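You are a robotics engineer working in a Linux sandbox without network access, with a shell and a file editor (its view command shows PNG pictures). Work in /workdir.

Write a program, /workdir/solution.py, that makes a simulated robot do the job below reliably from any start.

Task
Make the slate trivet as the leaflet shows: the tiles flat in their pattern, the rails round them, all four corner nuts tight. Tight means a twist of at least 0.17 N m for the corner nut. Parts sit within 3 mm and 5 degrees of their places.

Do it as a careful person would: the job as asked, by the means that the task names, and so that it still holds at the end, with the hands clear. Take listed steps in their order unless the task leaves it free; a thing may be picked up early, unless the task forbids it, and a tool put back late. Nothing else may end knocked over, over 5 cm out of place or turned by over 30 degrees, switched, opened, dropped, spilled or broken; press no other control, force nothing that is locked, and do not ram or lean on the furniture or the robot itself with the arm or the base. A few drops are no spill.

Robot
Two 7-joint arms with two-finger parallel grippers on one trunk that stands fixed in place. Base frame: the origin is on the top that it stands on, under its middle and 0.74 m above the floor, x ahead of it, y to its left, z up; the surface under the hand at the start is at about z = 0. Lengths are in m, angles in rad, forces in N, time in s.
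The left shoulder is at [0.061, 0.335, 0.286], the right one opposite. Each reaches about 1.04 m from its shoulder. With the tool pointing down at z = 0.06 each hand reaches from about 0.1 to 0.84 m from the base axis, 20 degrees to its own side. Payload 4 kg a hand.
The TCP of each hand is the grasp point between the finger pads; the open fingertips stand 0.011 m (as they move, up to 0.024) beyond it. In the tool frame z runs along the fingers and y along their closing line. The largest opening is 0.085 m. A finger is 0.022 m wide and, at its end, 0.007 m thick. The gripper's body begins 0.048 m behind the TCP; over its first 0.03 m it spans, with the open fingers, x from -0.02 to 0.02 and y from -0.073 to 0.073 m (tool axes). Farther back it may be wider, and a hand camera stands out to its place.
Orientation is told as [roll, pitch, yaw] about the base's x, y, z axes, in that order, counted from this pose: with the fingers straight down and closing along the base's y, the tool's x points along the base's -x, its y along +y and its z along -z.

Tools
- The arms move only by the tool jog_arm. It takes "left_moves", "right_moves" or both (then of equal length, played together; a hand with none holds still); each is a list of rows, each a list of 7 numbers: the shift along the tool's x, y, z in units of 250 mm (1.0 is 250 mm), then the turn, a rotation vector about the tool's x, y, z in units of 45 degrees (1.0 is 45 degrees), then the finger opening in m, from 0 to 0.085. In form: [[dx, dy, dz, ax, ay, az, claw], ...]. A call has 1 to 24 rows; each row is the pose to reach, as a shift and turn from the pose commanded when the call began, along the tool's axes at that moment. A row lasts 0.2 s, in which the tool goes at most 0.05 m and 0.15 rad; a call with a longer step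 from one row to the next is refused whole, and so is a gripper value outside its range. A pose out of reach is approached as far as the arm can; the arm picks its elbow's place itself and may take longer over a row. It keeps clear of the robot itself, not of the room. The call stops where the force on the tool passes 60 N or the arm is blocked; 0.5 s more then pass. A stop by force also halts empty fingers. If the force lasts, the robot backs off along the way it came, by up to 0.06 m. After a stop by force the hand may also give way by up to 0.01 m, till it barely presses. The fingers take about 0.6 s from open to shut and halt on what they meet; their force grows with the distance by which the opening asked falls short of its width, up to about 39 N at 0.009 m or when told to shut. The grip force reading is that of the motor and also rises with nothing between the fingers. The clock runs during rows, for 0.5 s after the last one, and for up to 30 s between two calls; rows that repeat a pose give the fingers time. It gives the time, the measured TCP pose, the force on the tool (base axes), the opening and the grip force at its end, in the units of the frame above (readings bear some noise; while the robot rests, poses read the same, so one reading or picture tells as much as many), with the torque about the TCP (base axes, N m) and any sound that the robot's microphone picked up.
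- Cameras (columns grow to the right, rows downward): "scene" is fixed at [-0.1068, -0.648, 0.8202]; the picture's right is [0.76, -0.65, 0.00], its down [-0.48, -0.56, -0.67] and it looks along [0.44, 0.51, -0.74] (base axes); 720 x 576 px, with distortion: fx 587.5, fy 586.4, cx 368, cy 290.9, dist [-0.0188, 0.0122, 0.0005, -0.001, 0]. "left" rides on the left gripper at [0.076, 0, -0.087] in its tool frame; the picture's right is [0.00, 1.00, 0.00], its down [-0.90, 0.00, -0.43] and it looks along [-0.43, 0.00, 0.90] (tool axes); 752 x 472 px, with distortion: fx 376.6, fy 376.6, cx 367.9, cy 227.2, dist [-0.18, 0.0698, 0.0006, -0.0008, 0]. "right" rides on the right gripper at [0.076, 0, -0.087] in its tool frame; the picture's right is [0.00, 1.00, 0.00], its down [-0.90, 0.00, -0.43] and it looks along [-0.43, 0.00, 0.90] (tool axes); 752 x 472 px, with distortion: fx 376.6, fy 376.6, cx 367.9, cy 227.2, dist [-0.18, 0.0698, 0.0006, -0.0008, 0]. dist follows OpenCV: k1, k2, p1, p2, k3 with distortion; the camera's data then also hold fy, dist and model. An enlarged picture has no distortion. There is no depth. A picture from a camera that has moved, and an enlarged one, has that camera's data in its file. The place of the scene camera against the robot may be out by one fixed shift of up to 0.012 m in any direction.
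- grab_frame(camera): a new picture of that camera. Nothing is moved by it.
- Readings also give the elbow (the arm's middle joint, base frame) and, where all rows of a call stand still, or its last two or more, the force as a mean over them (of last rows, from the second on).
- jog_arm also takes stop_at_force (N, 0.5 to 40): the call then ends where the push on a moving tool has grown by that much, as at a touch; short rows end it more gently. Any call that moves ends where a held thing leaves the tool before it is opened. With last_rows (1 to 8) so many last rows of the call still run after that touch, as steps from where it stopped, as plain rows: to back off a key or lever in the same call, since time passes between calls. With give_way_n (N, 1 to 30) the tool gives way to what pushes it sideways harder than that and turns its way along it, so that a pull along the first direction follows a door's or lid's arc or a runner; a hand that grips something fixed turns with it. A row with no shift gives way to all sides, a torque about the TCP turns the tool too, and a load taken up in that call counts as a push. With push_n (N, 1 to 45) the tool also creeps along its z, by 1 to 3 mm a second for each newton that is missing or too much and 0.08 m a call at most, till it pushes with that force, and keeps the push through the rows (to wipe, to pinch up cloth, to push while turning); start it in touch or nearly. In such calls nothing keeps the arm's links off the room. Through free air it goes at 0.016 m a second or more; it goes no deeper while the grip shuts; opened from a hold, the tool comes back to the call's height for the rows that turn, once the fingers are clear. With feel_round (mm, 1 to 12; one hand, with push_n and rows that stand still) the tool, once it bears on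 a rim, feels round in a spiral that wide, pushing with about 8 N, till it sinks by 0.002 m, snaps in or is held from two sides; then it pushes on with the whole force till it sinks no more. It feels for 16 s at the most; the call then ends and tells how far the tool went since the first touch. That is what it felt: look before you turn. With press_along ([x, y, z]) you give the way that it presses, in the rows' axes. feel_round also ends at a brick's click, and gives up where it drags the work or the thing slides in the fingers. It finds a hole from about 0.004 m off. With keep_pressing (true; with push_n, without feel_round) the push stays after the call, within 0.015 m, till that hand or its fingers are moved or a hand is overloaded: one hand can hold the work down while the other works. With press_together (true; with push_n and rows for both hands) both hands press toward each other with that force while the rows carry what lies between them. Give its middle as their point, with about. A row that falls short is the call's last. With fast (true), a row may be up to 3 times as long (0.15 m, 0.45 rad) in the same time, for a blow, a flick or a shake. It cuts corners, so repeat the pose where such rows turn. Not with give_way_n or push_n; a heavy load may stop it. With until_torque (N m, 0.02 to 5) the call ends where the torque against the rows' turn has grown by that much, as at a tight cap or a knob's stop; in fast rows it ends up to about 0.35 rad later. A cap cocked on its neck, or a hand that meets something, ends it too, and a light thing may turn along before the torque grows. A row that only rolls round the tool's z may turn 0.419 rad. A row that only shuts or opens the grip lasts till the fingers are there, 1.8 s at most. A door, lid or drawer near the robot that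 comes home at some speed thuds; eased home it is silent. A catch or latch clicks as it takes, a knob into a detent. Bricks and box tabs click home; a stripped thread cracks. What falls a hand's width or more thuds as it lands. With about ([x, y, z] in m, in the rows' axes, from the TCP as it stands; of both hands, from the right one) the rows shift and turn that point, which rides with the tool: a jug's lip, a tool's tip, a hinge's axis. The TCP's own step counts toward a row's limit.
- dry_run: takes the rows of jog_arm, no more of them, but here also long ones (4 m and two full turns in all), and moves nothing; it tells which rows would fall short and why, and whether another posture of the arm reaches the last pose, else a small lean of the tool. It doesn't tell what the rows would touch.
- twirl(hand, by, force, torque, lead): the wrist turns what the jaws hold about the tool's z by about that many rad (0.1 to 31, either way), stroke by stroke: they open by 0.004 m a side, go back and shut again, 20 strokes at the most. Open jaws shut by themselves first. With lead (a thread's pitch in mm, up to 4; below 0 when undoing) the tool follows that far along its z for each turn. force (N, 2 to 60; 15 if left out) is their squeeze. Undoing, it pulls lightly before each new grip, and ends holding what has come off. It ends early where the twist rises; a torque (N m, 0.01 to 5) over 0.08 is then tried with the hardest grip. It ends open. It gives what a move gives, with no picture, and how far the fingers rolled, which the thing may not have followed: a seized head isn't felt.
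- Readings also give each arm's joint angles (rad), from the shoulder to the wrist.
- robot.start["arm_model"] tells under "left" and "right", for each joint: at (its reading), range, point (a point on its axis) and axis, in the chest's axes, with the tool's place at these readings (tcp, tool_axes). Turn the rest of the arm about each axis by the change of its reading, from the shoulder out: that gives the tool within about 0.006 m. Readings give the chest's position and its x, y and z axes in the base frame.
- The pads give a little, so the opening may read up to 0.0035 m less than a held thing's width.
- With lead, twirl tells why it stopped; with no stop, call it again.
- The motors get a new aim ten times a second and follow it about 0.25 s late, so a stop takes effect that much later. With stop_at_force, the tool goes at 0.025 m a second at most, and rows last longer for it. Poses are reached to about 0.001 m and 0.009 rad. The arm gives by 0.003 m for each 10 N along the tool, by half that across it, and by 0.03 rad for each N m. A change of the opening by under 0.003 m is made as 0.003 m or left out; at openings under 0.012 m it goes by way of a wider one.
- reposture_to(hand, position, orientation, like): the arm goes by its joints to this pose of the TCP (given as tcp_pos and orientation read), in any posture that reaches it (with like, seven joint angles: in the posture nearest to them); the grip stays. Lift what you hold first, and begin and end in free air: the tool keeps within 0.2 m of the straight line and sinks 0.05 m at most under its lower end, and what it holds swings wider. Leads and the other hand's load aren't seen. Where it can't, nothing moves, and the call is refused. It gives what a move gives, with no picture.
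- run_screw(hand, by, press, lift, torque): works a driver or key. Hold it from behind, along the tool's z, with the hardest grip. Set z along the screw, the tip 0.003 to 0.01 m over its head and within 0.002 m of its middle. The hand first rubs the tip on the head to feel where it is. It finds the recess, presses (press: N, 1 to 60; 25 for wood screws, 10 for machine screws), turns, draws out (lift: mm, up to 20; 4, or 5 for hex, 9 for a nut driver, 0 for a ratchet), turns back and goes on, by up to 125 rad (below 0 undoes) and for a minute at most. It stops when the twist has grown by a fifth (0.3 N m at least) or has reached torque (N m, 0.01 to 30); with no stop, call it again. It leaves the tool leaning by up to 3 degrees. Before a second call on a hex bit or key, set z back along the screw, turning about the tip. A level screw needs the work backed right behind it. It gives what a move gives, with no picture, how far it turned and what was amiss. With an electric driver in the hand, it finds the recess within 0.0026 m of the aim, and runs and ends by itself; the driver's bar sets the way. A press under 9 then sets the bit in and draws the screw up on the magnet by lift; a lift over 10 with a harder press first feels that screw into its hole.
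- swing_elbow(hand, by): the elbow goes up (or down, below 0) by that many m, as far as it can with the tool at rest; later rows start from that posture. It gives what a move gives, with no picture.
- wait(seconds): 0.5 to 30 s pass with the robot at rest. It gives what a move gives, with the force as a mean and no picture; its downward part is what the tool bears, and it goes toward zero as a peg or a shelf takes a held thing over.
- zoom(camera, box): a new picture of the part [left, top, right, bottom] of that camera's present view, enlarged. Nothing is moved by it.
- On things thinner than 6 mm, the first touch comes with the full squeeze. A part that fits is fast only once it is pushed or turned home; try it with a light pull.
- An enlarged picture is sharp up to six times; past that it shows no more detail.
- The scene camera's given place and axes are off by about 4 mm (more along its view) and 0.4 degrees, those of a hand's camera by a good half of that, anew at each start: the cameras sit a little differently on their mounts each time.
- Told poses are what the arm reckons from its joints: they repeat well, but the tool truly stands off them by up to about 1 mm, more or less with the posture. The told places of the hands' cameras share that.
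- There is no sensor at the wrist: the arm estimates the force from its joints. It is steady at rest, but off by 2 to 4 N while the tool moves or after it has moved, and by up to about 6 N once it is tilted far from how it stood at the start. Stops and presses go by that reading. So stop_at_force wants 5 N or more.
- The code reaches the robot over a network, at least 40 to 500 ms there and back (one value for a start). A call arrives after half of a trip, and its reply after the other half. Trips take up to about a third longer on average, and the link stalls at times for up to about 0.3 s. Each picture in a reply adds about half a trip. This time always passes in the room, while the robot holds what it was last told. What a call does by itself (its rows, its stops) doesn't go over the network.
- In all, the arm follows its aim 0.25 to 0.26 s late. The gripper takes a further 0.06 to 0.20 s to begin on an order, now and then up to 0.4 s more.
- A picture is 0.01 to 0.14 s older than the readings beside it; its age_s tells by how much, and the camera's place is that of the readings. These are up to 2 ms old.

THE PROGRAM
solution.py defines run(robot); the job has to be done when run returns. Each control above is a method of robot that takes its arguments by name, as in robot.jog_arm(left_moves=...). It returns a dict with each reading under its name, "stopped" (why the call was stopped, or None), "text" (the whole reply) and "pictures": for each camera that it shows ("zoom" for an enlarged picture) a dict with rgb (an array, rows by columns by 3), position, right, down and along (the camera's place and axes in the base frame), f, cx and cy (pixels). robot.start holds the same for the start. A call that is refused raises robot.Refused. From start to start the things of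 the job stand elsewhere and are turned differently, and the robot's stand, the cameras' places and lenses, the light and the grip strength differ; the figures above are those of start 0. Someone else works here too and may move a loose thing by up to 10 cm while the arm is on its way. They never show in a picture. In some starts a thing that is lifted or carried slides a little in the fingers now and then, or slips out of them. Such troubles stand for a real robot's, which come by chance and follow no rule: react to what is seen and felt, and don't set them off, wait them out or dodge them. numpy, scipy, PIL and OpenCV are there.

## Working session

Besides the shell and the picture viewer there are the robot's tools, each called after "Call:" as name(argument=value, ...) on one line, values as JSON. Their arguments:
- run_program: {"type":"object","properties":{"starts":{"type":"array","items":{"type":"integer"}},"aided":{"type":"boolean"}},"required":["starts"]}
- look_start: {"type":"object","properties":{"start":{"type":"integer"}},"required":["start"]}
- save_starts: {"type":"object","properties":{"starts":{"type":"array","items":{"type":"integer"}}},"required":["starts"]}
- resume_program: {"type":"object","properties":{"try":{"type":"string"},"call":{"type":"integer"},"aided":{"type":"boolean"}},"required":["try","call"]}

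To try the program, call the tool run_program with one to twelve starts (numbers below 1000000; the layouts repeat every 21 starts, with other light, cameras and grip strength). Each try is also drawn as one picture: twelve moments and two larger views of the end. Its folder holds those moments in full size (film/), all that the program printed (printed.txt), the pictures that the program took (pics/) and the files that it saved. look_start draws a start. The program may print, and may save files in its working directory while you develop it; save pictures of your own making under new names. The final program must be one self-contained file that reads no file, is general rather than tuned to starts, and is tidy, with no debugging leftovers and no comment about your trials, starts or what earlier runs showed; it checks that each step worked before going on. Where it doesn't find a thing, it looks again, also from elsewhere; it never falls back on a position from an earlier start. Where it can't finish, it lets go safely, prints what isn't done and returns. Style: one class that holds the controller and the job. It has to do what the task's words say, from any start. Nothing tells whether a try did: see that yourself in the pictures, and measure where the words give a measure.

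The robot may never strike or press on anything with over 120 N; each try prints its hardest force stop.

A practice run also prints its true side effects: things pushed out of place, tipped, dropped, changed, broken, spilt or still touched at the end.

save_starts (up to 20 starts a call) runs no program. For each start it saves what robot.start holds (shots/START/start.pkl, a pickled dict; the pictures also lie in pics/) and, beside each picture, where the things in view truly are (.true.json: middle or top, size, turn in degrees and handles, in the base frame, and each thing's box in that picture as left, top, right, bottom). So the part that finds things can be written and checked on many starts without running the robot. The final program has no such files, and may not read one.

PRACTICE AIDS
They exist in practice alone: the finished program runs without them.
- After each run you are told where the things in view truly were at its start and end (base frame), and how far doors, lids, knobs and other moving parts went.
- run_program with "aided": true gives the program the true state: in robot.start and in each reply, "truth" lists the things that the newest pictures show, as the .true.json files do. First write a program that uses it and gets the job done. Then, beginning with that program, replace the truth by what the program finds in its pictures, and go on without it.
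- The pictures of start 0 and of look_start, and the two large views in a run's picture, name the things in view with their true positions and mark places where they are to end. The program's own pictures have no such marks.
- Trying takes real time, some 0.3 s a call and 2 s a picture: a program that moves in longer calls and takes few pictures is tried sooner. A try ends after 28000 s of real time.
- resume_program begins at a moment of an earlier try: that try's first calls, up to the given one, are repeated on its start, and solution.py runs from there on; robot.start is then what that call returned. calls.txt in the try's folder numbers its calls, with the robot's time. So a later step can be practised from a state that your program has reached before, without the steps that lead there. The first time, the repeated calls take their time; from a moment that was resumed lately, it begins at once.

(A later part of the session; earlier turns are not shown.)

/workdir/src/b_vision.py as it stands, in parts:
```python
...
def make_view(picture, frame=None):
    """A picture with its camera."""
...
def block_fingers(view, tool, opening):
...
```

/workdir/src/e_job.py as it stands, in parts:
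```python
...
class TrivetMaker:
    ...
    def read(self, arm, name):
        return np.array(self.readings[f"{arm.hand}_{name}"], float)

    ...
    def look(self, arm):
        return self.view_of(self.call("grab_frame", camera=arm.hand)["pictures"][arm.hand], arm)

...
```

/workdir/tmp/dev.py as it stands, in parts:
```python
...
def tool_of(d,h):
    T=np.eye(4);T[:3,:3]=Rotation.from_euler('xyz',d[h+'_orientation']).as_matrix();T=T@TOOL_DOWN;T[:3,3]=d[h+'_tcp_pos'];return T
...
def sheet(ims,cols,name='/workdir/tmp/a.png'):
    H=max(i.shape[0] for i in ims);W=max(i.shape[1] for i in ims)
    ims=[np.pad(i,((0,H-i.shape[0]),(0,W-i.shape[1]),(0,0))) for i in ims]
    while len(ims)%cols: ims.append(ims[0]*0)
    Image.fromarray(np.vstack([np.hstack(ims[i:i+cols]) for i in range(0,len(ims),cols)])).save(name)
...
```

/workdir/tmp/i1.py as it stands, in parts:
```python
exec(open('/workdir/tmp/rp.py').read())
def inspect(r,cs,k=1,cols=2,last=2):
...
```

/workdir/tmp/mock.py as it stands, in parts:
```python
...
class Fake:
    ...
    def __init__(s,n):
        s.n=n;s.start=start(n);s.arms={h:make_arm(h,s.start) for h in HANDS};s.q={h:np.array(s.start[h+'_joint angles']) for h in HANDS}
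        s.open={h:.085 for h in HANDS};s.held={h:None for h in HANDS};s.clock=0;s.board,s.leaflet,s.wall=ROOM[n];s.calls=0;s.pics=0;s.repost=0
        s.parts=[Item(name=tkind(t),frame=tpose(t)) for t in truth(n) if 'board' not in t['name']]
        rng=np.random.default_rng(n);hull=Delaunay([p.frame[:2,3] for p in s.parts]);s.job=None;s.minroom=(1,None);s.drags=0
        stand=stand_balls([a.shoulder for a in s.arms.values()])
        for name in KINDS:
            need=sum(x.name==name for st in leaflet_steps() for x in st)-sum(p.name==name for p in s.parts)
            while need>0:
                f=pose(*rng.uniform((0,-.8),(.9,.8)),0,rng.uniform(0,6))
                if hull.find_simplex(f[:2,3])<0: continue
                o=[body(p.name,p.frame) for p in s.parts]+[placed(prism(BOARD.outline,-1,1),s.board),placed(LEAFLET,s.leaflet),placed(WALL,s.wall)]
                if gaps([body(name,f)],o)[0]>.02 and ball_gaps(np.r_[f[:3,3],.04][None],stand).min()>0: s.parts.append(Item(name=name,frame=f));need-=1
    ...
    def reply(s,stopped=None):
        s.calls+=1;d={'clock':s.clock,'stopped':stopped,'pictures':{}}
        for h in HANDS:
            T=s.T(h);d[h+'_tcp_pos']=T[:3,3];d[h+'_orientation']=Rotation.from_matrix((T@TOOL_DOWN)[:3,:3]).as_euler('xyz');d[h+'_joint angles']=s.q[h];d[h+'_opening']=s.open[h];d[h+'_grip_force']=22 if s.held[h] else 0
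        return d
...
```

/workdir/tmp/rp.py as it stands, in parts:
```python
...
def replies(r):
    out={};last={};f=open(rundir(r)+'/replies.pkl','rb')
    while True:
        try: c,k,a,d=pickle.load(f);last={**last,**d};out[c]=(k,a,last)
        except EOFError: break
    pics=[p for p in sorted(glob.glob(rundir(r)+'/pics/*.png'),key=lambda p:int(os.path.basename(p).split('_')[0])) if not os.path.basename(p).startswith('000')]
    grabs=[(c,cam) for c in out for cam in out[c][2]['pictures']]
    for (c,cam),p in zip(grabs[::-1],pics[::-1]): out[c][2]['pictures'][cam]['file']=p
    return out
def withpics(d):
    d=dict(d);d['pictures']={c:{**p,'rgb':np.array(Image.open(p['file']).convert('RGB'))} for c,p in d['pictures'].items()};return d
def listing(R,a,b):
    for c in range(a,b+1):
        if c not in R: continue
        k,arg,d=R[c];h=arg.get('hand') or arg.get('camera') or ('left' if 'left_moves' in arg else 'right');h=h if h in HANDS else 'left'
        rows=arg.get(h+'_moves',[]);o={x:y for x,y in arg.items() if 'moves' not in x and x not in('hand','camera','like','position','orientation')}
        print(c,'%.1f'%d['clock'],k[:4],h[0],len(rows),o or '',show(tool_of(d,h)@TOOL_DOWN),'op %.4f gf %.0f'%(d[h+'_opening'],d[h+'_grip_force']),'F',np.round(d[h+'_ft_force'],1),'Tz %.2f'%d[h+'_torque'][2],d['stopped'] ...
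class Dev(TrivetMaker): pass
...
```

```bash
cd /workdir; for r in 014 015 016 018 019; do echo "== $r"; cut -c1-330 runs/${r}_start1/printed.txt | head -40; done
```

```text
== 014
find t0 [381.1 317.0 -0.0 | -0.00 -0.00 -93.84] d [-0.2 -1.1 -0.0 | -0.00 -0.00 -0.84] 0.81 32 [0.1146 0.1031 0.0001 0.0001 0.0001 3.0978]
find t1 [381.9 317.1 -0.0 | -0.00 0.00 -93.36] d [-0.3 -0.4 -0.0 | -0.00 0.00 -0.36] 1.0 37 [0.0838 0.0838 0.0001 0.0001 0.0001 2.5551]
find t2 [381.9 317.4 -0.0 | 0.00 0.00 -93.40] d [-0.6 -0.4 -0.0 | 0.00 0.00 -0.40] 0.78 32 [0.077  0.1084 0.0001 0.0001 0.0001 3.5964]
find t3 [381.3 317.3 -0.0 | 0.00 0.00 -93.20] d [-0.5 -1.0 -0.0 | 0.00 0.00 -0.20] 0.7 37 [0.0689 0.0741 0.0001 0.0001 0.0001 2.5012]
0.04497909806465097 -0.004634170875528237
grip t 81.2 [0.3778, 0.3222, 0.0236] [ 0.9 -0.  -0.7] [-5.  -0.4 -3.5] F [-0.3, 1.9, 1.8] T [-0.44, 0.08, 0.06] open 0.0451 22.2 q [-0.22, 0.62, -0.318, 2.272, 0.585, 0.325, 1.815] 
find t5 [381.3 316.3 59.0 | 0.16 -0.27 -93.42] d [0.4 0.0 -0.2 | 0.12 0.02 -0.02] 1.0 23 [0.244  0.1661 0.3988 7.9168 9.2696 4.6815]
landed t 90.5 [0.4735, -0.094, 0.0451] [-1.6  0.   0.3] [-1.3  1.5 -5.4] F [-0.2, 1.7, 0.1] T [-0.43, 0.22, -0.06] open 0.0451 21.4 q [0.986, 0.946, 0.38, 1.276, -0.37, 0.988, -1.274] 
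find t6 [469.1 -88.4 20.0 | -0.00 0.00 86.68] d [0.6 1.7 -0.0 | -0.00 0.00 -0.32] 0.87 38 [0.0878 0.0941 0.0001 0.0001 0.0001 3.2616]
land err [0.6 1.7 -0.0 | -0.00 0.00 -0.32]
  RESYNC None [-3.6 -1.9  0.8] [-6.9  2.4 -6.9] ["left joints allow a turn about the tool's z of: [5.934, -1.396]"]
pushed t 99.6 [0.4874, -0.0856, 0.0477] [0. 0. 0.] [0. 0. 0.] F [-5.0, -0.5, 0.1] T [-0.33, -0.05, -0.19] open 0.0253 0.1 q [1.04, 0.979, 0.562, 1.264, -0.545, 1.045, -1.922] 
find t7 [487.0 -50.6 20.0 | -0.00 0.00 86.89] d [-0.6 1.8 -0.0 | -0.00 0.00 -0.11] 0.55 38 [0.1016 0.1211 0.0001 0.0001 0.0001 3.8877]
goal err [-0.6 1.8 -0.0 | -0.00 0.00 -0.11]
press t 104.4 [0.4893, -0.0496, 0.0564] [2.3 1.  2.1] [ 3.9 -2.2  3.1] F [-2.7, 3.8, 5.9] T [-0.55, -0.07, -0.03] open 0.0072 0.0 q [1.019, 0.925, 0.567, 1.36, -0.527, 1.009, -1.873] 
  RESYNC None [2.7 0.8 2.1] [ 2.8 -3.1  6.1] ["left joints allow a turn about the tool's z of: [5.934, -1.396]"]
dragged t 106.5 [0.4686, -0.0687, 0.0564] [0. 0. 0.] [0. 0. 0.] F [-0.6, 2.8, 2.7] T [-0.49, 0.1, -0.16] open 0.0072 0.0 q [1.072, 0.922, 0.567, 1.37, -0.527, 1.002, -1.92] 
find t8 [457.7 -69.8 20.0 | -0.00 0.00 86.09] d [-0.8 8.2 -0.0 | -0.00 -0.00 -0.80] 0.97 38 [0.1075 0.0948 0.0001 0.0001 0.0001 3.0304]
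drag err [-0.8 8.2 -0.0 | -0.00 -0.00 -0.80]
find g1 [458.5 512.2 -0.0 | 0.00 -0.00 -56.11] d [-1.3 0.3 -0.0 | 0.00 -0.00 -0.11] 0.59 34 [0.0901 0.1298 0.0001 0.0001 0.0001 4.3248]
  RESYNC None [ 0.8  1.3 -0.5] [ -0.6  40.5 -17.6] ["left joints allow a turn about the tool's z of: [2.269, -5.061]"]
  RESYNC stopped in row 9 (left hand): the force on the tool changed by as much as was asked; the commanded pose now lies on the row's line, as far along as the tool got [-0.1  0.5  4.7] [-0. -0.  0.] ["left joints allow a turn about the tool's z of: [1.92, -5.061]", "stopped in row 9 (left hand): the force on the tool changed b
touch t 120.0 [0.4435, 0.5081, 0.0374] [0. 0. 0.] [0. 0. 0.] F [-1.7, 3.3, 1.8] T [-0.55, 0.19, -0.24] open 0.0 17.6 q [-1.234, 1.134, -1.033, 2.532, -0.606, -1.047, 1.169] stopped in row 9 (left hand): the force on the tool changed by as much as was asked; the commanded pose now lies on the row's line, as far along as the tool 
press t 120.8 [0.4438, 0.5079, 0.0373] [ 0.3 -0.2  1.9] [ 2.6 -3.4 -0.8] F [-3.2, 3.0, 4.7] T [-0.55, 0.11, -0.3] open 0.0 17.2 q [-1.241, 1.15, -1.051, 2.532, -0.614, -1.063, 1.187] 
  RESYNC None [120.3  29.8   1.9] [ 2.6 -3.4 -0.8] ['left hand out of reach, approached as far as the arm can: row 1 (row 1: joint 4 at its end (1 is at the shoulder); short by 0.011 m and 0.0 rad)', "left joints allow a turn about the tool's z of: [1.92, -5.061]"]
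dragged t 121.6 [0.4438, 0.5079, 0.0373] [0. 0. 0.] [0. 0. 0.] F [-3.2, 3.2, 4.9] T [-0.55, 0.11, -0.29] open 0.0 17.1 q [-1.241, 1.15, -1.051, 2.532, -0.614, -1.063, 1.187] 
find g2 [336.4 477.6 -0.0 | 0.00 -0.00 -57.61] d [2.7 -4.3 0.0 | -0.00 0.00 -1.50] 0.0 34 [ 0.6861  2.2166  0.0001  0.0001  0.0001 33.2672]
== 015
find t0 [381.1 316.7 -0.0 | -0.00 -0.00 -93.24] d [0.1 -1.2 -0.0 | -0.00 -0.00 -0.24] 0.74 38 [0.1135 0.095  0.0001 0.0001 0.0001 3.6173]
settle  [[-1.1, -0.2, 41.7], [-0.2, 0.0, 41.3]]
settle  [[-1.2, 0.1, 1.9], [0.1, -0.4, 2.0]]
t6 err [-0.2 0.5 -0.0 | -0.00 -0.00 -0.19] 0.9473684210526315
settle  [[-1.5, -0.4, 1.6], [0.2, 0.3, 2.0]]
pushed t 87.0 [0.4798, -0.0834, 0.0485] [-1.2 -0.2  1.6] [-6.9  2.4 -3.9] F [-1.1, -0.4, -0.7] T [-0.02, -0.07, -0.07] open 0.0256 0.1 q [1.105, 0.99, 0.674, 1.3, -0.648, 1.066, -1.855] 
settle  [[-1.2, -0.2, 1.6], [0.4, -0.2, 1.5]]
t7 err [0.2 11.0 -0.0 | -0.00 0.00 -0.09] 1.0
press t 92.7 [0.4769, -0.0495, 0.056] [-0.9 -0.2  1.5] [-6.9  2.4 -3.3] F [-0.9, 1.9, 0.9] T [-0.56, 0.0, -0.07] open 0.0 18.3 q [1.087, 0.932, 0.668, 1.408, -0.632, 1.019, -1.794] 
dragged t 94.5 [0.4658, -0.0689, 0.0563] [-1.  -0.2  1.8] [-6.9  2.4 -3.3] F [0.3, 3.2, -1.3] T [-0.51, 0.22, 0.06] open 0.0 17.7 q [1.121, 0.941, 0.67, 1.386, -0.632, 1.031, -1.838] 
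(-0.02, 0.01) [-19.9696  10.0392   0.3   ]
d0 err [5.9 4.0 0.0 | 0.00 -0.00 0.05] 0.3783783783783784
press t 99.1 [0.462, -0.0632, 0.0562] [-1.1 -0.6  1.7] [-6.8  3.4 -3.1] F [-1.8, 2.6, 0.7] T [-0.41, -0.13, -0.14] open 0.0 16.7 q [1.119, 0.925, 0.658, 1.415, -0.623, 1.012, -1.834] 
dragged t 99.9 [0.4617, -0.066, 0.0563] [-1.2 -0.4  1.8] [-6.9  1.4 -4.1] F [-1.8, 3.4, 0.3] T [-0.63, -0.08, -0.16] open 0.0 17.8 q [1.121, 0.929, 0.658, 1.407, -0.623, 1.016, -1.84] 
(-0.003, 0) [-2.812  0.151  0.1  ]
d1 err [10.1 -7.1 -0.0 | -0.00 0.00 -0.04] 0.5135135135135135
press t 104.7 [0.4694, -0.0564, 0.0561] [-1.1 -0.5  1.6] [-6.8  4.4 -4.5] F [-1.3, 1.9, 3.8] T [-0.36, -0.03, -0.02] open 0.0 18.0 q [1.107, 0.932, 0.674, 1.412, -0.635, 1.019, -1.808] 
dragged t 105.4 [0.4674, -0.0563, 0.0562] [-1.1 -0.5  1.7] [-6.9  2.4 -4.4] F [0.0, 1.7, 1.6] T [-0.46, 0.21, -0.17] open 0.0 17.5 q [1.112, 0.929, 0.674, 1.419, -0.637, 1.016, -1.808] 
(0, 0.002) [-0.0076  2.0025  0.1   ]
d2 err [6.8 -8.6 -0.0 | -0.00 0.00 -0.08] 1.0
press t 110.3 [0.4767, -0.0498, 0.0563] [-0.8 -0.4  1.8] [-6.8  3.4 -1. ] F [2.4, 2.3, -1.0] T [-0.43, 0.43, -0.09] open 0.0 13.8 q [1.084, 0.93, 0.661, 1.407, -0.627, 1.018, -1.799] 
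dragged t 111.1 [0.4786, -0.0483, 0.0563] [-1.  -0.8  1.8] [-6.9  1.4 -2. ] F [2.2, 2.3, -1.0] T [-0.54, 0.44, -0.11] open 0.0 17.9 q [1.079, 0.93, 0.661, 1.407, -0.627, 1.018, -1.794] 
(0.002, -0.002) [ 1.6026 -1.8143 -0.    ]
d3 err [-1.4 1.6 -0.0 | -0.00 0.00 0.01] 0.9736842105263158
press t 115.5 [0.477, -0.0495, 0.0561] [-0.9 -0.6  1.6] [-4.8  4.3 -2.2] F [-0.4, 1.4, 0.8] T [-0.31, 0.07, -0.06] open 0.0 17.5 q [1.091, 0.934, 0.679, 1.407, -0.641, 1.025, -1.789] 
dragged t 116.5 [0.483, -0.05, 0.0561] [-0.9 -0.8  1.6] [-6.9  2.4 -2.2] F [-0.1, 1.6, 0.6] T [-0.41, 0.16, -0.13] open 0.0 18.0 q [1.08, 0.942, 0.679, 1.388, -0.641, 1.035, -1.787] 
(0, -0.006) [-0.1693 -6.0184 -0.    ]
d4 err [-0.5 6.4 -0.0 | -0.00 0.00 -0.27] 0.868421052631579
find g1 [680.1 398.0 -0.0 | -0.00 -0.00 -173.27] d [-0.1 0.0 -0.0 | -0.00 -0.00 -0.27] 0.97 33 [0.1594 0.1044 0.0001 0.0001 0.0001 6.6339]
  RESYNC stopped in row 5 (left hand): the force on the tool changed by as much as was asked; the commanded pose now lies on the row's line, as far along as the tool got [ 1.2 -1.4 19.3] [ 1.3  2.1 -6.7] ["left joints allow a turn about the tool's z of: [5.585, -2.967]", "stopped in row 5 (left hand): the force on the tool chang
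touch t 129.8 [0.6573, 0.3942, 0.0378] [0. 0. 0.] [0. 0. 0.] F [-0.8, 2.0, 0.9] T [-0.3, 0.38, -0.28] open 0.0 18.0 q [0.468, 1.011, 0.883, 2.04, -2.283, 0.733, -1.21] stopped in row 5 (left hand): the force on the tool changed by as much as was asked; the commanded pose now lies on the row's line, as far along as the tool got
press t 130.6 [0.6574, 0.3942, 0.0377] [0.1 0.  1.9] [ 0.4 -4.   0. ] F [-1.8, 1.6, 4.5] T [-0.29, 0.39, -0.25] open 0.0 11.9 q [0.468, 1.012, 0.885, 2.042, -2.288, 0.737, -1.206] 
dragged t 132.3 [0.598, 0.4132, 0.0377] [ 0.7 -1.   1.9] [-1.1 -5.1 -1.3] F [2.5, 0.7, 3.8] T [-0.42, 0.23, -0.21] open 0.0 12.3 q [0.443, 1.007, 0.93, 2.229, -2.354, 0.908, -1.044] 
g2 err [-0.0 1.1 -0.0 | -0.00 -0.00 -0.15] 1.0
== 016
d err [-0.2 0.4 -0.0 | -0.00 0.00 -0.35] 1.0
  RESYNC stopped in row 2 (left hand): the force on the tool changed by as much as was asked; the commanded pose now lies on the row's line, as far along as the tool got [-0.9 -0.6  4.1] [ 3.9 -2.2  1.2] ["left joints allow a turn about the tool's z of: [5.934, -1.396]", "stopped in row 2 (left hand): the force on the tool chang
 touch 0.0564 F [0.1, 2.2, 2.7] short [-0.2 0.6 -1.7 | -0.06 -0.23 0.40] 87.4
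d0 err [-0.4 0.1 0.0 | 0.00 -0.00 -0.23] 0.8648648648648649
  RESYNC stopped in row 2 (left hand): the force on the tool changed by as much as was asked; the commanded pose now lies on the row's line, as far along as the tool got [0.3 0.3 4.1] [-2.9  1.2 -0.8] ["left joints allow a turn about the tool's z of: [5.934, -1.396]", "stopped in row 2 (left hand): the force on the tool changed 
 touch 0.0564 F [1.3, 5.1, 2.6] short [1.5 1.5 -1.6 | -0.17 -0.06 0.29] 93.9
d1 err [2.0 -1.9 -0.0 | -0.00 0.00 -0.41] 1.0
  RESYNC stopped in row 2 (left hand): the force on the tool changed by as much as was asked; the commanded pose now lies on the row's line, as far along as the tool got [0.  0.4 4.1] [ 0.   0.  -6.7] ["left joints allow a turn about the tool's z of: [5.934, -1.396]", "stopped in row 2 (left hand): the force on the tool changed 
 touch 0.0564 F [-0.5, 2.4, 3.0] short [-0.1 1.9 -1.4 | -0.11 -0.00 -0.16] 100.0
d2 err [0.1 -1.8 -0.0 | -0.00 0.00 -0.36] 1.0
  RESYNC stopped in row 2 (left hand): the force on the tool changed by as much as was asked; the commanded pose now lies on the row's line, as far along as the tool got [-0.1 -0.4  4. ] [ 2.  -0.1  2.5] ["left joints allow a turn about the tool's z of: [5.934, -1.396]", "stopped in row 2 (left hand): the force on the tool chang
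 touch 0.0563 F [-2.1, 2.2, 5.8] short [0.1 0.4 -1.4 | 0.00 -0.11 -0.04] 106.0
d3 err [0.1 -0.2 -0.0 | -0.00 0.00 -0.42] 1.0
  RESYNC stopped in row 2 (left hand): the force on the tool changed by as much as was asked; the commanded pose now lies on the row's line, as far along as the tool got [0.7 0.1 4.1] [ 2.  -0.1  1.5] ["left joints allow a turn about the tool's z of: [5.934, -1.396]", "stopped in row 2 (left hand): the force on the tool changed 
 touch 0.0564 F [2.4, 2.6, 3.5] short [0.1 0.7 -1.6 | -0.23 -0.23 -0.09] 112.2
d4 err [-0.1 -1.8 -0.0 | -0.00 0.00 -5.78] 1.0
  RESYNC stopped in row 2 (left hand): the force on the tool changed by as much as was asked; the commanded pose now lies on the row's line, as far along as the tool got [-0.6 -0.4  4.3] [ 0.  0. -1.] ["left joints allow a turn about the tool's z of: [5.934, -1.396]", "stopped in row 2 (left hand): the force on the tool changed 
  RESYNC None [ 1.9 -1.1  2.8] [-9.4 -1.6  3.1] ["left joints allow a turn about the tool's z of: [5.934, -1.571]"]
 touch 0.0566 F [2.3, 1.7, 4.3] short [-0.8 2.0 -2.8 | -0.17 -0.52 -0.18] 118.4
  RESYNC None [-1.7  2.2 -3. ] [ 5.9 -0.9 -1.9] ["left joints allow a turn about the tool's z of: [5.934, -1.571]"]
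d5 err [-0.2 -5.5 -0.0 | -0.00 0.00 3.34] 1.0
  RESYNC stopped in row 2 (left hand): the force on the tool changed by as much as was asked; the commanded pose now lies on the row's line, as far along as the tool got [-0.1 -0.9  4.1] [-1.8  2.2 -3.2] ["left joints allow a turn about the tool's z of: [5.934, -1.396]", "stopped in row 2 (left hand): the force on the tool chang
  RESYNC None [ 0.3 -0.5  3. ] [-2.1 -1.9 -2.7] ["left joints allow a turn about the tool's z of: [5.934, -1.396]"]
 touch 0.0564 F [-1.0, 2.3, 4.6] short [-0.5 0.4 -3.0 | -0.11 -0.11 0.15] 125.3
  RESYNC None [-0.1  0.1 -2.8] [7.  0.6 6.3] ["left joints allow a turn about the tool's z of: [5.934, -1.396]"]
d6 err [-0.8 0.1 -0.0 | -0.00 0.00 -0.95] 0.9459459459459459
  RESYNC stopped in row 2 (left hand): the force on the tool changed by as much as was asked; the commanded pose now lies on the row's line, as far along as the tool got [0.2 0.3 4.2] [-2.   0.1  2.8] ["left joints allow a turn about the tool's z of: [5.934, -1.396]", "stopped in row 2 (left hand): the force on the tool changed 
  RESYNC None [1.  1.4 2.8] [-0.1 -2.  -5.6] ["left joints allow a turn about the tool's z of: [5.934, -1.396]"]
 touch 0.0565 F [1.8, 3.7, 5.4] short [1.5 0.9 -2.8 | -0.11 -0.00 0.32] 132.3
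  RESYNC None [-1.  -1.  -2.6] [-0.1 -2.   2.4] ["left joints allow a turn about the tool's z of: [5.934, -1.396]"]
d7 err [1.1 -1.1 -0.0 | -0.00 0.00 -0.68] 1.0
  RESYNC stopped in row 2 (left hand): the force on the tool changed by as much as was asked; the commanded pose now lies on the row's line, as far along as the tool got [ 0.2 -0.7  4.3] [0.4 7.  0. ] ["left joints allow a turn about the tool's z of: [5.934, -1.396]", "stopped in row 2 (left hand): the force on the tool changed 
 touch 0.0566 F [0.5, -1.5, 3.3] short [-1.1 -1.4 -1.5 | -0.23 -0.28 0.40] 139.3
d8 err [-1.6 0.8 0.0 | 0.00 -0.00 -0.13] 1.0
== 018
zero [-0.1 -0.1  0.   0.   0.   0. ] [ 164  372 -450 1976  215  840 2014]
zero [ 0.  -0.1  0.   0.   0.   0. ] [ 164  372 -450 1976  215  840 2014]
zero [ 0.  -0.1  0.   0.   0.   0. ] [ 164  372 -450 1976  215  840 2014]
zero [ 0.  -0.1  0.   0.   0.   0. ] [ 164  372 -450 1976  215  840 2014]
x+ [ 0.  -0.1  0.   0.   0.   0. ] [ 164  372 -450 1976  215  840 2014]
x+ [ 0.  -0.1  0.   0.   0.   0. ] [ 164  372 -450 1976  215  840 2014]
x+ [ 0.  -0.1  0.   0.   0.   0. ] [ 164  372 -450 1976  215  840 2014]
x+ [ 1.1 -0.4  0.1  0.   0.   0. ] [ 166  372 -450 1977  215  840 2012]
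x+ [ 1.1 -0.3  0.1  0.   0.   0. ] [ 166  372 -450 1977  215  840 2012]
x+ [ 1.1 -0.4  0.2  0.   0.   0. ] [ 166  372 -450 1977  215  840 2012]
x+ [ 1.1 -0.3  0.1  0.   0.   0. ] [ 166  372 -450 1977  215  840 2012]
x+ [ 1.1 -0.3  0.1  0.   0.   0. ] [ 166  372 -450 1977  215  840 2012]
x+ [ 2.3 -0.2  0.1  0.   0.   0. ] [ 168  370 -450 1979  215  838 2009]
x+ [ 2.1 -0.2  0.   0.   0.   0. ] [ 168  370 -450 1979  215  838 2009]
x+ [ 2.1 -0.2  0.1  0.   0.   0. ] [ 168  370 -450 1979  215  838 2009]
x+ [ 2.1 -0.2  0.1  0.   0.   0. ] [ 168  370 -450 1979  215  838 2009]
x+ [ 2.1 -0.2  0.1  0.   0.   0. ] [ 168  370 -450 1979  215  838 2009]
x+ [ 3.2 -0.5  0.   0.   0.   0. ] [ 169  370 -452 1981  215  838 2007]
x+ [ 3.2 -0.5  0.   0.   0.   0. ] [ 168  370 -452 1981  215  838 2007]
x+ [ 3.2 -0.4  0.   0.   0.   0. ] [ 168  370 -452 1981  215  838 2007]
x+ [ 3.2 -0.5  0.   0.   0.   0. ] [ 168  370 -452 1981  215  838 2007]
x+ [ 3.2 -0.5  0.   0.   0.   0. ] [ 168  370 -452 1981  215  838 2007]
x+ [ 4.  -0.7 -0.1  0.   0.   0. ] [ 171  368 -452 1983  215  836 2005]
x+ [ 3.9 -0.7 -0.1  0.   0.   0. ] [ 169  368 -452 1983  215  836 2005]
x- [ 3.9 -0.6 -0.1  0.   0.   0. ] [ 169  368 -452 1983  215  836 2005]
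x- [ 3.9 -0.6 -0.1  0.   0.   0. ] [ 169  368 -452 1983  215  836 2005]
x- [ 3.  -0.5  0.3  0.   0.   0. ] [ 168  370 -452 1981  215  838 2007]
x- [ 3.1 -0.4  0.4 -2.   0.  -0. ] [ 168  370 -452 1981  215  838 2007]
x- [ 3.1 -0.4  0.3  0.   0.   0. ] [ 168  370 -452 1981  215  838 2007]
x- [ 3.1 -0.5  0.4  0.   0.   0. ] [ 168  370 -452 1981  215  838 2007]
x- [ 3.1 -0.5  0.4  0.   0.   0. ] [ 168  370 -452 1981  215  838 2007]
x- [ 2.  -0.4  0.5  0.   0.   0. ] [ 166  370 -450 1979  215  838 2009]
x- [ 2.1 -0.4  0.5 -2.   0.  -0. ] [ 166  370 -450 1979  215  838 2009]
x- [ 2.1 -0.4  0.5  0.   0.   0. ] [ 166  370 -450 1979  215  838 2009]
yaw+ [ 2.1 -0.4  0.5  0.   0.   0. ] [ 166  370 -450 1979  215  838 2009]
yaw+ [ 2.1 -0.4  0.5  0.   0.   0. ] [ 166  370 -450 1979  215  838 2009]
yaw+ [ 2.1 -0.4  0.5  0.   0.   0. ] [ 166  370 -450 1979  215  838 2009]
yaw+ [ 2.1 -0.4  0.5  0.   0.   0. ] [ 166  370 -450 1979  215  838 2009]
yaw+ [ 2.1 -0.4  0.5  0.   0.   0. ] [ 166  370 -450 1979  215  838 2009]
yaw+ [ 2.1 -0.4  0.5  0.   0.   9. ] [ 164  372 -454 1979  216  838 2018]
== 019
```

```bash
cd /workdir; cut -c1-300 runs/013_start1/printed.txt | head -70; python tmp/rp.py 17 488 535 | cut -c1-250
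```

```text
roll 0.05 2.103 [-0.32, 0.17, 0.0] [-0.2, 1.6, 1.6] 0.0355 0.1 []
roll -0.05 2.15 [-0.32, 0.2, -0.02] [0.5, 1.4, 1.3] 0.0355 0.1 []
roll 0.05 2.103 [-0.39, 0.15, 0.09] [-0.2, 1.9, 1.2] 0.0355 0.0 []
roll 0 2.107 [-0.39, 0.05, 0.24] [0.2, 1.4, 1.0] 0.0237 21.5 []
roll 0.06 2.049 [-0.41, 0.1, 0.32] [0.2, 1.9, 1.1] 0.024 21.7 []
roll 0.06 1.99 [-0.32, 0.17, 0.09] [-0.2, 0.9, 1.0] 0.0243 21.8 []
roll 0.06 1.93 [-0.32, 0.08, 0.07] [-0.3, 1.8, 1.2] 0.0243 21.7 []
roll 0.06 1.864 [-0.47, 0.08, 0.22] [0.0, 3.1, -0.1] 0.0248 21.8 []
roll 0.06 1.803 [-0.38, 0.17, 0.1] [0.2, 2.5, 0.2] 0.0248 21.8 []
roll 0.06 1.744 [-0.41, 0.14, -0.11] [2.3, -0.7, 0.0] 0.0248 21.7 []
roll 0.06 1.684 [-0.43, 0.64, -0.02] [2.4, 5.2, 1.8] 0.0248 22.0 []
roll 0.06 1.62 [-0.49, 0.26, -0.21] [0.8, 2.3, -1.2] 0.0248 21.2 []
roll 0.06 1.561 [-0.31, 0.2, -0.15] [0.8, 2.1, -0.9] 0.0243 22.2 []
roll 0.06 1.503 [-0.46, 0.0, -0.13] [-0.2, -0.3, -1.2] 0.024 21.8 []
roll 0.06 1.44 [-0.57, 0.05, -0.24] [-0.5, 3.5, -0.5] 0.0237 22.0 []
roll 0.06 1.386 [-0.45, 0.11, 0.0] [-0.5, 1.5, -0.1] 0.0232 22.0 []
roll 0.06 1.325 [-0.31, -0.14, 0.02] [-0.9, 1.3, -0.6] 0.0232 21.8 []
roll 0.06 1.264 [-0.12, 0.04, 0.08] [-0.7, -1.5, -0.6] 0.0237 21.5 []
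roll -0.06 1.321 [-0.07, 0.01, -0.12] [-1.3, 2.1, 1.7] 0.0232 21.5 []
roll -0.06 1.375 [-0.21, 0.12, -0.16] [0.4, -0.9, 0.3] 0.0232 21.8 []
roll -0.06 1.444 [-0.2, 0.28, -0.23] [0.7, 0.5, 0.2] 0.0232 21.7 []
roll -0.06 1.499 [-0.27, 0.17, -0.03] [1.1, 1.7, -0.2] 0.0232 21.9 []
roll -0.06 1.557 [-0.5, 0.29, -0.03] [0.0, 2.9, 1.2] 0.0232 21.3 []
roll -0.06 1.62 [-0.36, -0.02, 0.06] [0.0, 2.0, 0.5] 0.0232 21.6 []
roll -0.06 1.685 [-0.48, 0.23, 0.01] [0.5, 1.7, 0.7] 0.0232 22.5 []
roll -0.06 1.738 [-0.35, 0.0, -0.06] [-1.2, 1.3, 1.4] 0.0232 21.8 []
roll -0.06 1.801 [-0.37, 0.18, -0.05] [0.1, 1.8, 1.5] 0.0232 21.8 []
roll -0.06 1.859 [-0.46, 0.02, -0.1] [-0.3, 2.7, 0.3] 0.0232 21.8 []
roll -0.06 1.92 [-0.48, 0.05, 0.01] [-0.1, 2.8, 0.3] 0.0232 21.3 []
roll -0.06 1.984 [-0.32, 0.05, 0.01] [2.8, 2.2, 0.5] 0.0232 21.6 []
roll 0 1.984 [-0.3, 0.16, 0.08] [0.5, 1.3, 0.7] 0.0355 0.0 []
    ['fingers rolled: 3.002', 'strokes: 3']
twirl t 363.8 [0.5337, 0.1208, 0.0632] [-0.5 -0.2  0.1] [   -9.9    10.1 -1074.9] F [1.5, 0.9, 0.0] T [-0.19, 0.26, 0.06] open 0.0355 0.1 q [0.14, 0.833, -0.476, 1.543, 0.457, 0.892, 1.285] 
488 652.3 grab l 0  [368.5 128.2 138.1 | 0.52 0.40 -164.73] op 0.0304 gf 0 F [0.8 3.5 1.3] Tz 0.10  ['534_left.png']
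489 654.7 jog_ l 8  [369.4 128.7 103.1 | -0.29 0.00 -109.89] op 0.0352 gf 0 F [-1.   1.   0.7] Tz 0.12  
490 654.7 grab l 0  [369.4 128.7 103.1 | -0.29 0.00 -109.89] op 0.0352 gf 0 F [-1.   1.   0.7] Tz 0.12  ['536_left.png']
491 655.7 jog_ l 1  [367.3 129.2 85.2 | -0.29 0.00 -110.01] op 0.0352 gf 0 F [-0.3  1.2  0.7] Tz 0.05  
492 657.2 jog_ l 5 {'stop_at_force': 8} [368.8 129.3 63.9 | 0.17 0.11 -110.12] op 0.0352 gf 0 F [1.  3.1 1.6] Tz -0.21  
493 658.0 jog_ l 1  [368.0 128.9 64.4 | 0.00 -0.29 -110.12] op 0.0352 gf 0 F [0.  2.9 1.2] Tz -0.13  
494 662.0 jog_ l 12  [368.4 128.5 63.5 | -0.17 0.00 21.08] op 0.0227 gf 22 F [1.2 2.6 1.3] Tz -0.09  
495 670.1 jog_ l 24  [368.1 128.4 63.7 | -0.29 0.00 20.51] op 0.0232 gf 21 F [0.2 3.6 0.7] Tz -0.03  
496 677.9 jog_ l 24  [367.8 128.5 63.8 | -0.23 -0.11 20.80] op 0.0232 gf 22 F [-0.2  1.9  1. ] Tz -0.11  
497 686.1 jog_ l 24  [368.0 128.6 63.6 | -0.29 0.00 20.80] op 0.0227 gf 22 F [-0.2  0.5  0.3] Tz 0.05  
498 694.0 jog_ l 24  [367.9 128.5 62.9 | -0.17 0.00 21.03] op 0.0232 gf 22 F [-0.2  1.9  0.1] Tz 0.05  
499 702.0 jog_ l 24  [367.4 128.4 63.1 | -0.17 0.23 20.40] op 0.0232 gf 22 F [-2.6 -1.   1.9] Tz 0.05  
500 710.2 jog_ l 24  [367.4 128.4 63.4 | -0.23 -0.11 20.80] op 0.0232 gf 22 F [-1.6  0.4  0.7] Tz -0.03  
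501 718.2 jog_ l 24  [367.7 128.5 63.1 | -0.11 0.00 20.80] op 0.0232 gf 22 F [0.1 2.9 0.3] Tz 0.11  
502 726.2 jog_ l 24  [367.3 128.1 63.9 | -0.11 -0.11 20.80] op 0.0232 gf 22 F [-3.2  0.1  4.2] Tz 0.05  
503 734.3 jog_ l 24  [368.4 128.7 64.1 | -0.29 -0.11 20.80] op 0.0248 gf 22 F [-1.2  4.   3.7] Tz 0.11  
504 742.3 jog_ l 24  [368.6 128.7 64.3 | -0.17 -0.17 21.08] op 0.0248 gf 22 F [-1.4  3.1  4.3] Tz 0.00  
505 750.3 jog_ l 24  [368.3 128.6 64.6 | -0.34 -0.06 20.91] op 0.0248 gf 22 F [-1.6  2.6  4.3] Tz -0.02  
506 758.3 jog_ l 24  [368.6 128.8 64.5 | -0.23 0.00 20.91] op 0.0248 gf 22 F [-2.2  2.9  2.2] Tz 0.10  
507 766.4 jog_ l 24  [368.4 128.8 64.5 | -0.40 0.00 20.68] op 0.0248 gf 21 F [-2.8  2.8  2.5] Tz 0.15  
508 769.3 jog_ l 11  [368.2 128.8 63.2 | 0.29 0.11 135.50] op 0.0352 gf 0 F [0.5 2.8 0.2] Tz 0.00  
509 780.8 twir l 0 {'by': 3.0, 'torque': 0.22, 'force': 40, 'lead': 1.0} [367.8 128.4 63.3 | 0.17 0.00 131.72] op 0.0355 gf 0 F [ 0.7  1.1 -1. ] Tz 0.12 the twist at the wrist rose to the torque asked for 
510 781.6 jog_ l 1  [367.8 128.4 63.2 | 0.17 0.00 131.72] op 0.0355 gf 0 F [ 0.7  1.1 -1. ] Tz 0.12  
511 782.6 jog_ l 2  [368.1 128.3 103.7 | 0.17 0.00 131.72] op 0.0355 gf 0 F [ 0.1  0.7 -1. ] Tz -0.01  
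512 782.6 grab l 0  [368.1 128.3 103.7 | 0.17 0.00 131.72] op 0.0355 gf 0 F [ 0.1  0.7 -1. ] Tz -0.01  ['561_left.png']
513 783.8 wait r 0 {'seconds': 0.5} [83.9 -663.4 205.5 | -0.11 0.00 -165.47] op 0.0141 gf 0 F [-0.6 -1.3 -0.6] Tz 0.00  
514 784.6 jog_ l 1  [367.9 128.4 139.9 | 0.11 0.11 131.72] op 0.0355 gf 0 F [ 2.3  0.3 -1.5] Tz -0.04  
515 787.0 repo l 0  [373.5 204.1 161.5 | 0.00 0.00 131.61] op 0.0355 gf 0 F [ 0.1  1.5 -2.3] Tz -0.09  
516 790.8 jog_ l 16  [368.1 129.0 104.1 | -0.11 -0.11 -109.78] op 0.0355 gf 0 F [-0.6  4.5 -0.7] Tz 0.04  
517 790.8 grab l 0  [368.1 129.0 104.1 | -0.11 -0.11 -109.78] op 0.0355 gf 0 F [-0.6  4.5 -0.7] Tz 0.04  ['567_left.png']
518 791.9 jog_ l 1  [367.3 128.9 83.8 | 0.11 0.29 -109.89] op 0.0355 gf 0 F [ 0.   2.4 -0.9] Tz 0.02  
519 793.2 jog_ l 4 {'stop_at_force': 8} [367.3 128.9 64.5 | -0.23 -0.11 -110.52] op 0.0355 gf 0 F [0.5 1.2 0.7] Tz 0.09  
520 794.0 jog_ l 1  [366.9 128.9 64.6 | 0.52 -0.11 -110.01] op 0.0355 gf 0 F [0.6 1.9 0.4] Tz -0.01  
521 794.8 jog_ l 1  [367.3 128.7 63.8 | -0.23 -0.11 -110.01] op 0.0355 gf 0 F [0.9 2.3 0.9] Tz -0.02  
522 799.0 jog_ l 12  [367.3 128.3 64.5 | 0.00 0.11 20.91] op 0.0248 gf 22 F [-2.3  2.1  3.7] Tz -0.11  
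523 807.4 jog_ l 24  [367.3 128.2 64.4 | 0.23 0.00 20.68] op 0.0248 gf 22 F [-1.5  3.   3.7] Tz 0.11  
524 815.5 jog_ l 24  [367.1 128.3 64.3 | 0.00 0.11 20.68] op 0.0248 gf 22 F [-2.4  0.9  2.5] Tz 0.03  
525 823.2 jog_ l 24  [367.6 128.4 64.2 | 0.11 -0.11 21.08] op 0.0248 gf 22 F [-0.8  2.6  1.5] Tz 0.10  
526 831.0 jog_ l 24  [367.3 128.3 64.2 | 0.23 0.11 20.97] op 0.0248 gf 21 F [-3.   2.6  2.4] Tz 0.05  
527 834.0 jog_ l 11  [367.6 128.4 63.0 | 0.11 -0.11 135.91] op 0.0352 gf 0 F [-0.1  1.   0. ] Tz -0.06  
528 846.1 twir l 0 {'by': 3.0, 'torque': 0.22, 'force': 40, 'lead': 1.0} [367.6 128.6 62.7 | 0.11 -0.23 130.29] op 0.0365 gf 0 F [-0.1  1.4 -0.6] Tz 0.02 the twist at the wrist rose to the torque asked for 
529 846.9 jog_ l 1  [367.6 128.6 62.7 | 0.11 -0.23 130.29] op 0.0365 gf 0 F [-0.2  1.2 -0.6] Tz 0.02  
530 847.9 jog_ l 2  [367.4 128.6 103.2 | 0.11 -0.23 130.29] op 0.0365 gf 0 F [0.6 2.5 0.5] Tz -0.15  
531 847.9 grab l 0  [367.4 128.6 103.2 | 0.11 -0.23 130.29] op 0.0365 gf 0 F [0.6 2.5 0.5] Tz -0.15  ['582_left.png']
532 849.1 wait r 0 {'seconds': 0.5} [83.8 -663.4 205.5 | -0.11 0.00 -165.47] op 0.0141 gf 0 F [-0.5 -1.2 -0.5] Tz 0.01  
533 849.9 jog_ l 1  [367.5 128.7 140.4 | 0.00 -0.11 130.18] op 0.0365 gf 0 F [-1.5  1.   0.3] Tz -0.14  
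534 852.2 repo l 0  [498.7 232.4 161.6 | 0.11 -0.06 139.69] op 0.0365 gf 0 F [0.5 1.9 0.8] Tz -0.07  
535 855.8 jog_ l 15  [367.5 128.6 104.1 | 0.17 0.00 -109.72] op 0.0365 gf 0 F [-0.7  1.7  0.6] Tz 0.01  
```

```bash
cd /workdir; cat > tmp/tw.py <<'E'
exec(open('/workdir/tmp/rp.py').read())
for r in sys.argv[1:]:
    R=replies(r)
    for c in R:
        k,a,d=R[c]
        if k=='twirl':
            h=a['hand'];p=R[c-1][2]
            print(r,c,a,'dt %.1f'%(d['clock']-p['clock']),'q7 %.2f -> %.2f'%(p[h+'_joint angles'][6],d[h+'_joint angles'][6]),d['fingers rolled'],d['strokes'],d['stopped'],'z %.1f %.1f'%(1000*p[h+'_tcp_pos'][2],1000*d[h+'_tcp_pos'][2]), [l for l in d['text'].split('\n') if 'allow' in l and h in l])
E
python tmp/tw.py 17 20_3 20_6
```

```text
17 509 {'hand': 'left', 'by': 3.0, 'torque': 0.22, 'force': 40, 'lead': 1.0} dt 11.5 q7 -0.30 -> -0.25 0.017 2 the twist at the wrist rose to the torque asked for z 63.2 63.3 []
17 528 {'hand': 'left', 'by': 3.0, 'torque': 0.22, 'force': 40, 'lead': 1.0} dt 12.1 q7 -0.30 -> -0.22 0.035 2 the twist at the wrist rose to the torque asked for z 63.0 62.7 []
17 549 {'hand': 'left', 'by': 3.0, 'torque': 0.22, 'force': 40, 'lead': 1.0} dt 12.2 q7 -0.31 -> -0.20 0.035 2 the twist at the wrist rose to the torque asked for z 62.5 62.6 []
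17 570 {'hand': 'left', 'by': 3.0, 'torque': 0.22, 'force': 40, 'lead': 1.0} dt 12.3 q7 -0.32 -> -0.21 0.035 2 the twist at the wrist rose to the torque asked for z 62.7 62.8 []
17 588 {'hand': 'left', 'by': 3.0, 'torque': 0.22, 'force': 40, 'lead': 1.0} dt 12.4 q7 -0.33 -> -0.19 0.035 2 the twist at the wrist rose to the torque asked for z 62.6 62.5 []
17 606 {'hand': 'left', 'by': 3.0, 'torque': 0.22, 'force': 40, 'lead': 1.0} dt 17.8 q7 -0.35 -> 2.24 3.002 3 None z 63.6 63.8 []
17 626 {'hand': 'left', 'by': 3.0, 'torque': 0.22, 'force': 40, 'lead': 1.0} dt 17.7 q7 -0.28 -> 2.26 3.002 3 None z 64.5 64.7 []
20_3 536 {'hand': 'right', 'by': 3.0, 'torque': 0.2, 'force': 40, 'lead': 1.0} dt 9.2 q7 0.18 -> -2.54 3.002 2 None z 62.8 62.7 []
20_3 565 {'hand': 'right', 'by': 3.0, 'torque': 0.2, 'force': 40, 'lead': 1.0} dt 9.5 q7 0.28 -> -2.63 3.002 2 None z 62.1 61.5 []
20_3 579 {'hand': 'right', 'by': 3.0, 'torque': 0.2, 'force': 40, 'lead': 1.0} dt 9.3 q7 0.45 -> -2.45 3.002 2 None z 62.9 62.3 []
20_3 615 {'hand': 'right', 'by': 3.0, 'torque': 0.2, 'force': 40, 'lead': 1.0} dt 9.3 q7 0.25 -> -2.70 3.002 2 None z 62.4 62.0 []
20_3 656 {'hand': 'right', 'by': 3.0, 'torque': 0.2, 'force': 40, 'lead': 1.0} dt 9.2 q7 0.27 -> -2.31 3.002 2 None z 61.4 61.1 []
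20_6 559 {'hand': 'left', 'by': 3.0, 'torque': 0.2, 'force': 40, 'lead': 1.0} dt 9.3 q7 -0.29 -> 2.48 3.002 2 None z 63.9 63.3 []
20_6 585 {'hand': 'left', 'by': 3.0, 'torque': 0.2, 'force': 40, 'lead': 1.0} dt 8.9 q7 -0.38 -> 2.40 3.002 2 None z 63.1 62.0 []
20_6 599 {'hand': 'left', 'by': 3.0, 'torque': 0.2, 'force': 40, 'lead': 1.0} dt 9.2 q7 -0.39 -> 2.40 3.002 2 None z 62.6 61.9 []
20_6 612 {'hand': 'left', 'by': 3.0, 'torque': 0.2, 'force': 40, 'lead': 1.0} dt 9.2 q7 -0.28 -> 2.42 3.002 2 None z 62.1 61.4 []
20_6 645 {'hand': 'right', 'by': 3.0, 'torque': 0.2, 'force': 40, 'lead': 1.0} dt 17.9 q7 0.17 -> -0.69 3.002 3 None z 64.0 62.3 []
20_6 678 {'hand': 'right', 'by': 3.0, 'torque': 0.2, 'force': 40, 'lead': 1.0} dt 9.6 q7 0.24 -> -2.53 3.002 2 None z 66.0 66.2 []
```

```bash
cd /workdir; cat > tmp/fm.py <<'E'
exec(open('/workdir/tmp/rp.py').read())
R=replies('20_6');seen={}
for c in R:
    k,a,d=R[c]
    if k=='grab_frame':
        h=a['camera'];seen.setdefault(round(d[h+'_opening'],3),[]).append((c,h))
print({k:len(v) for k,v in sorted(seen.items())})
ims=[]
for o in [float(x) for x in sys.argv[1:]]:
    key=min(seen,key=lambda k:abs(k-o));c,h=seen[key][0];d=withpics(R[c][2]);v=make_view(d['pictures'][h]);T=tool_of(d,h)
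    block_fingers(v,T,min(.085,d[h+'_opening']))
    im=(255*(v.rgb/255)**.6).astype(np.uint8)
    cs,_=cv2.findContours(v.blocked,cv2.RETR_LIST,cv2.CHAIN_APPROX_NONE);cv2.drawContours(im,cs,-1,(255,0,0),1)
    ims.append(im);print(c,h,key)
sheet(ims,2)
E
python tmp/fm.py 0.014 0.026 0.035 0.049 0.06 0.085
```

```text
{0.014: 23, 0.023: 3, 0.025: 1, 0.026: 16, 0.03: 3, 0.032: 1, 0.033: 6, 0.034: 5, 0.035: 6, 0.036: 1, 0.041: 4, 0.045: 5, 0.048: 8, 0.052: 4, 0.054: 4, 0.055: 4, 0.056: 6, 0.07: 1, 0.071: 3, 0.076: 4, 0.078: 2, 0.079: 2, 0.085: 14}
82 left 0.014
37 left 0.026
551 left 0.035
67 left 0.048
32 left 0.056
2 left 0.085
```

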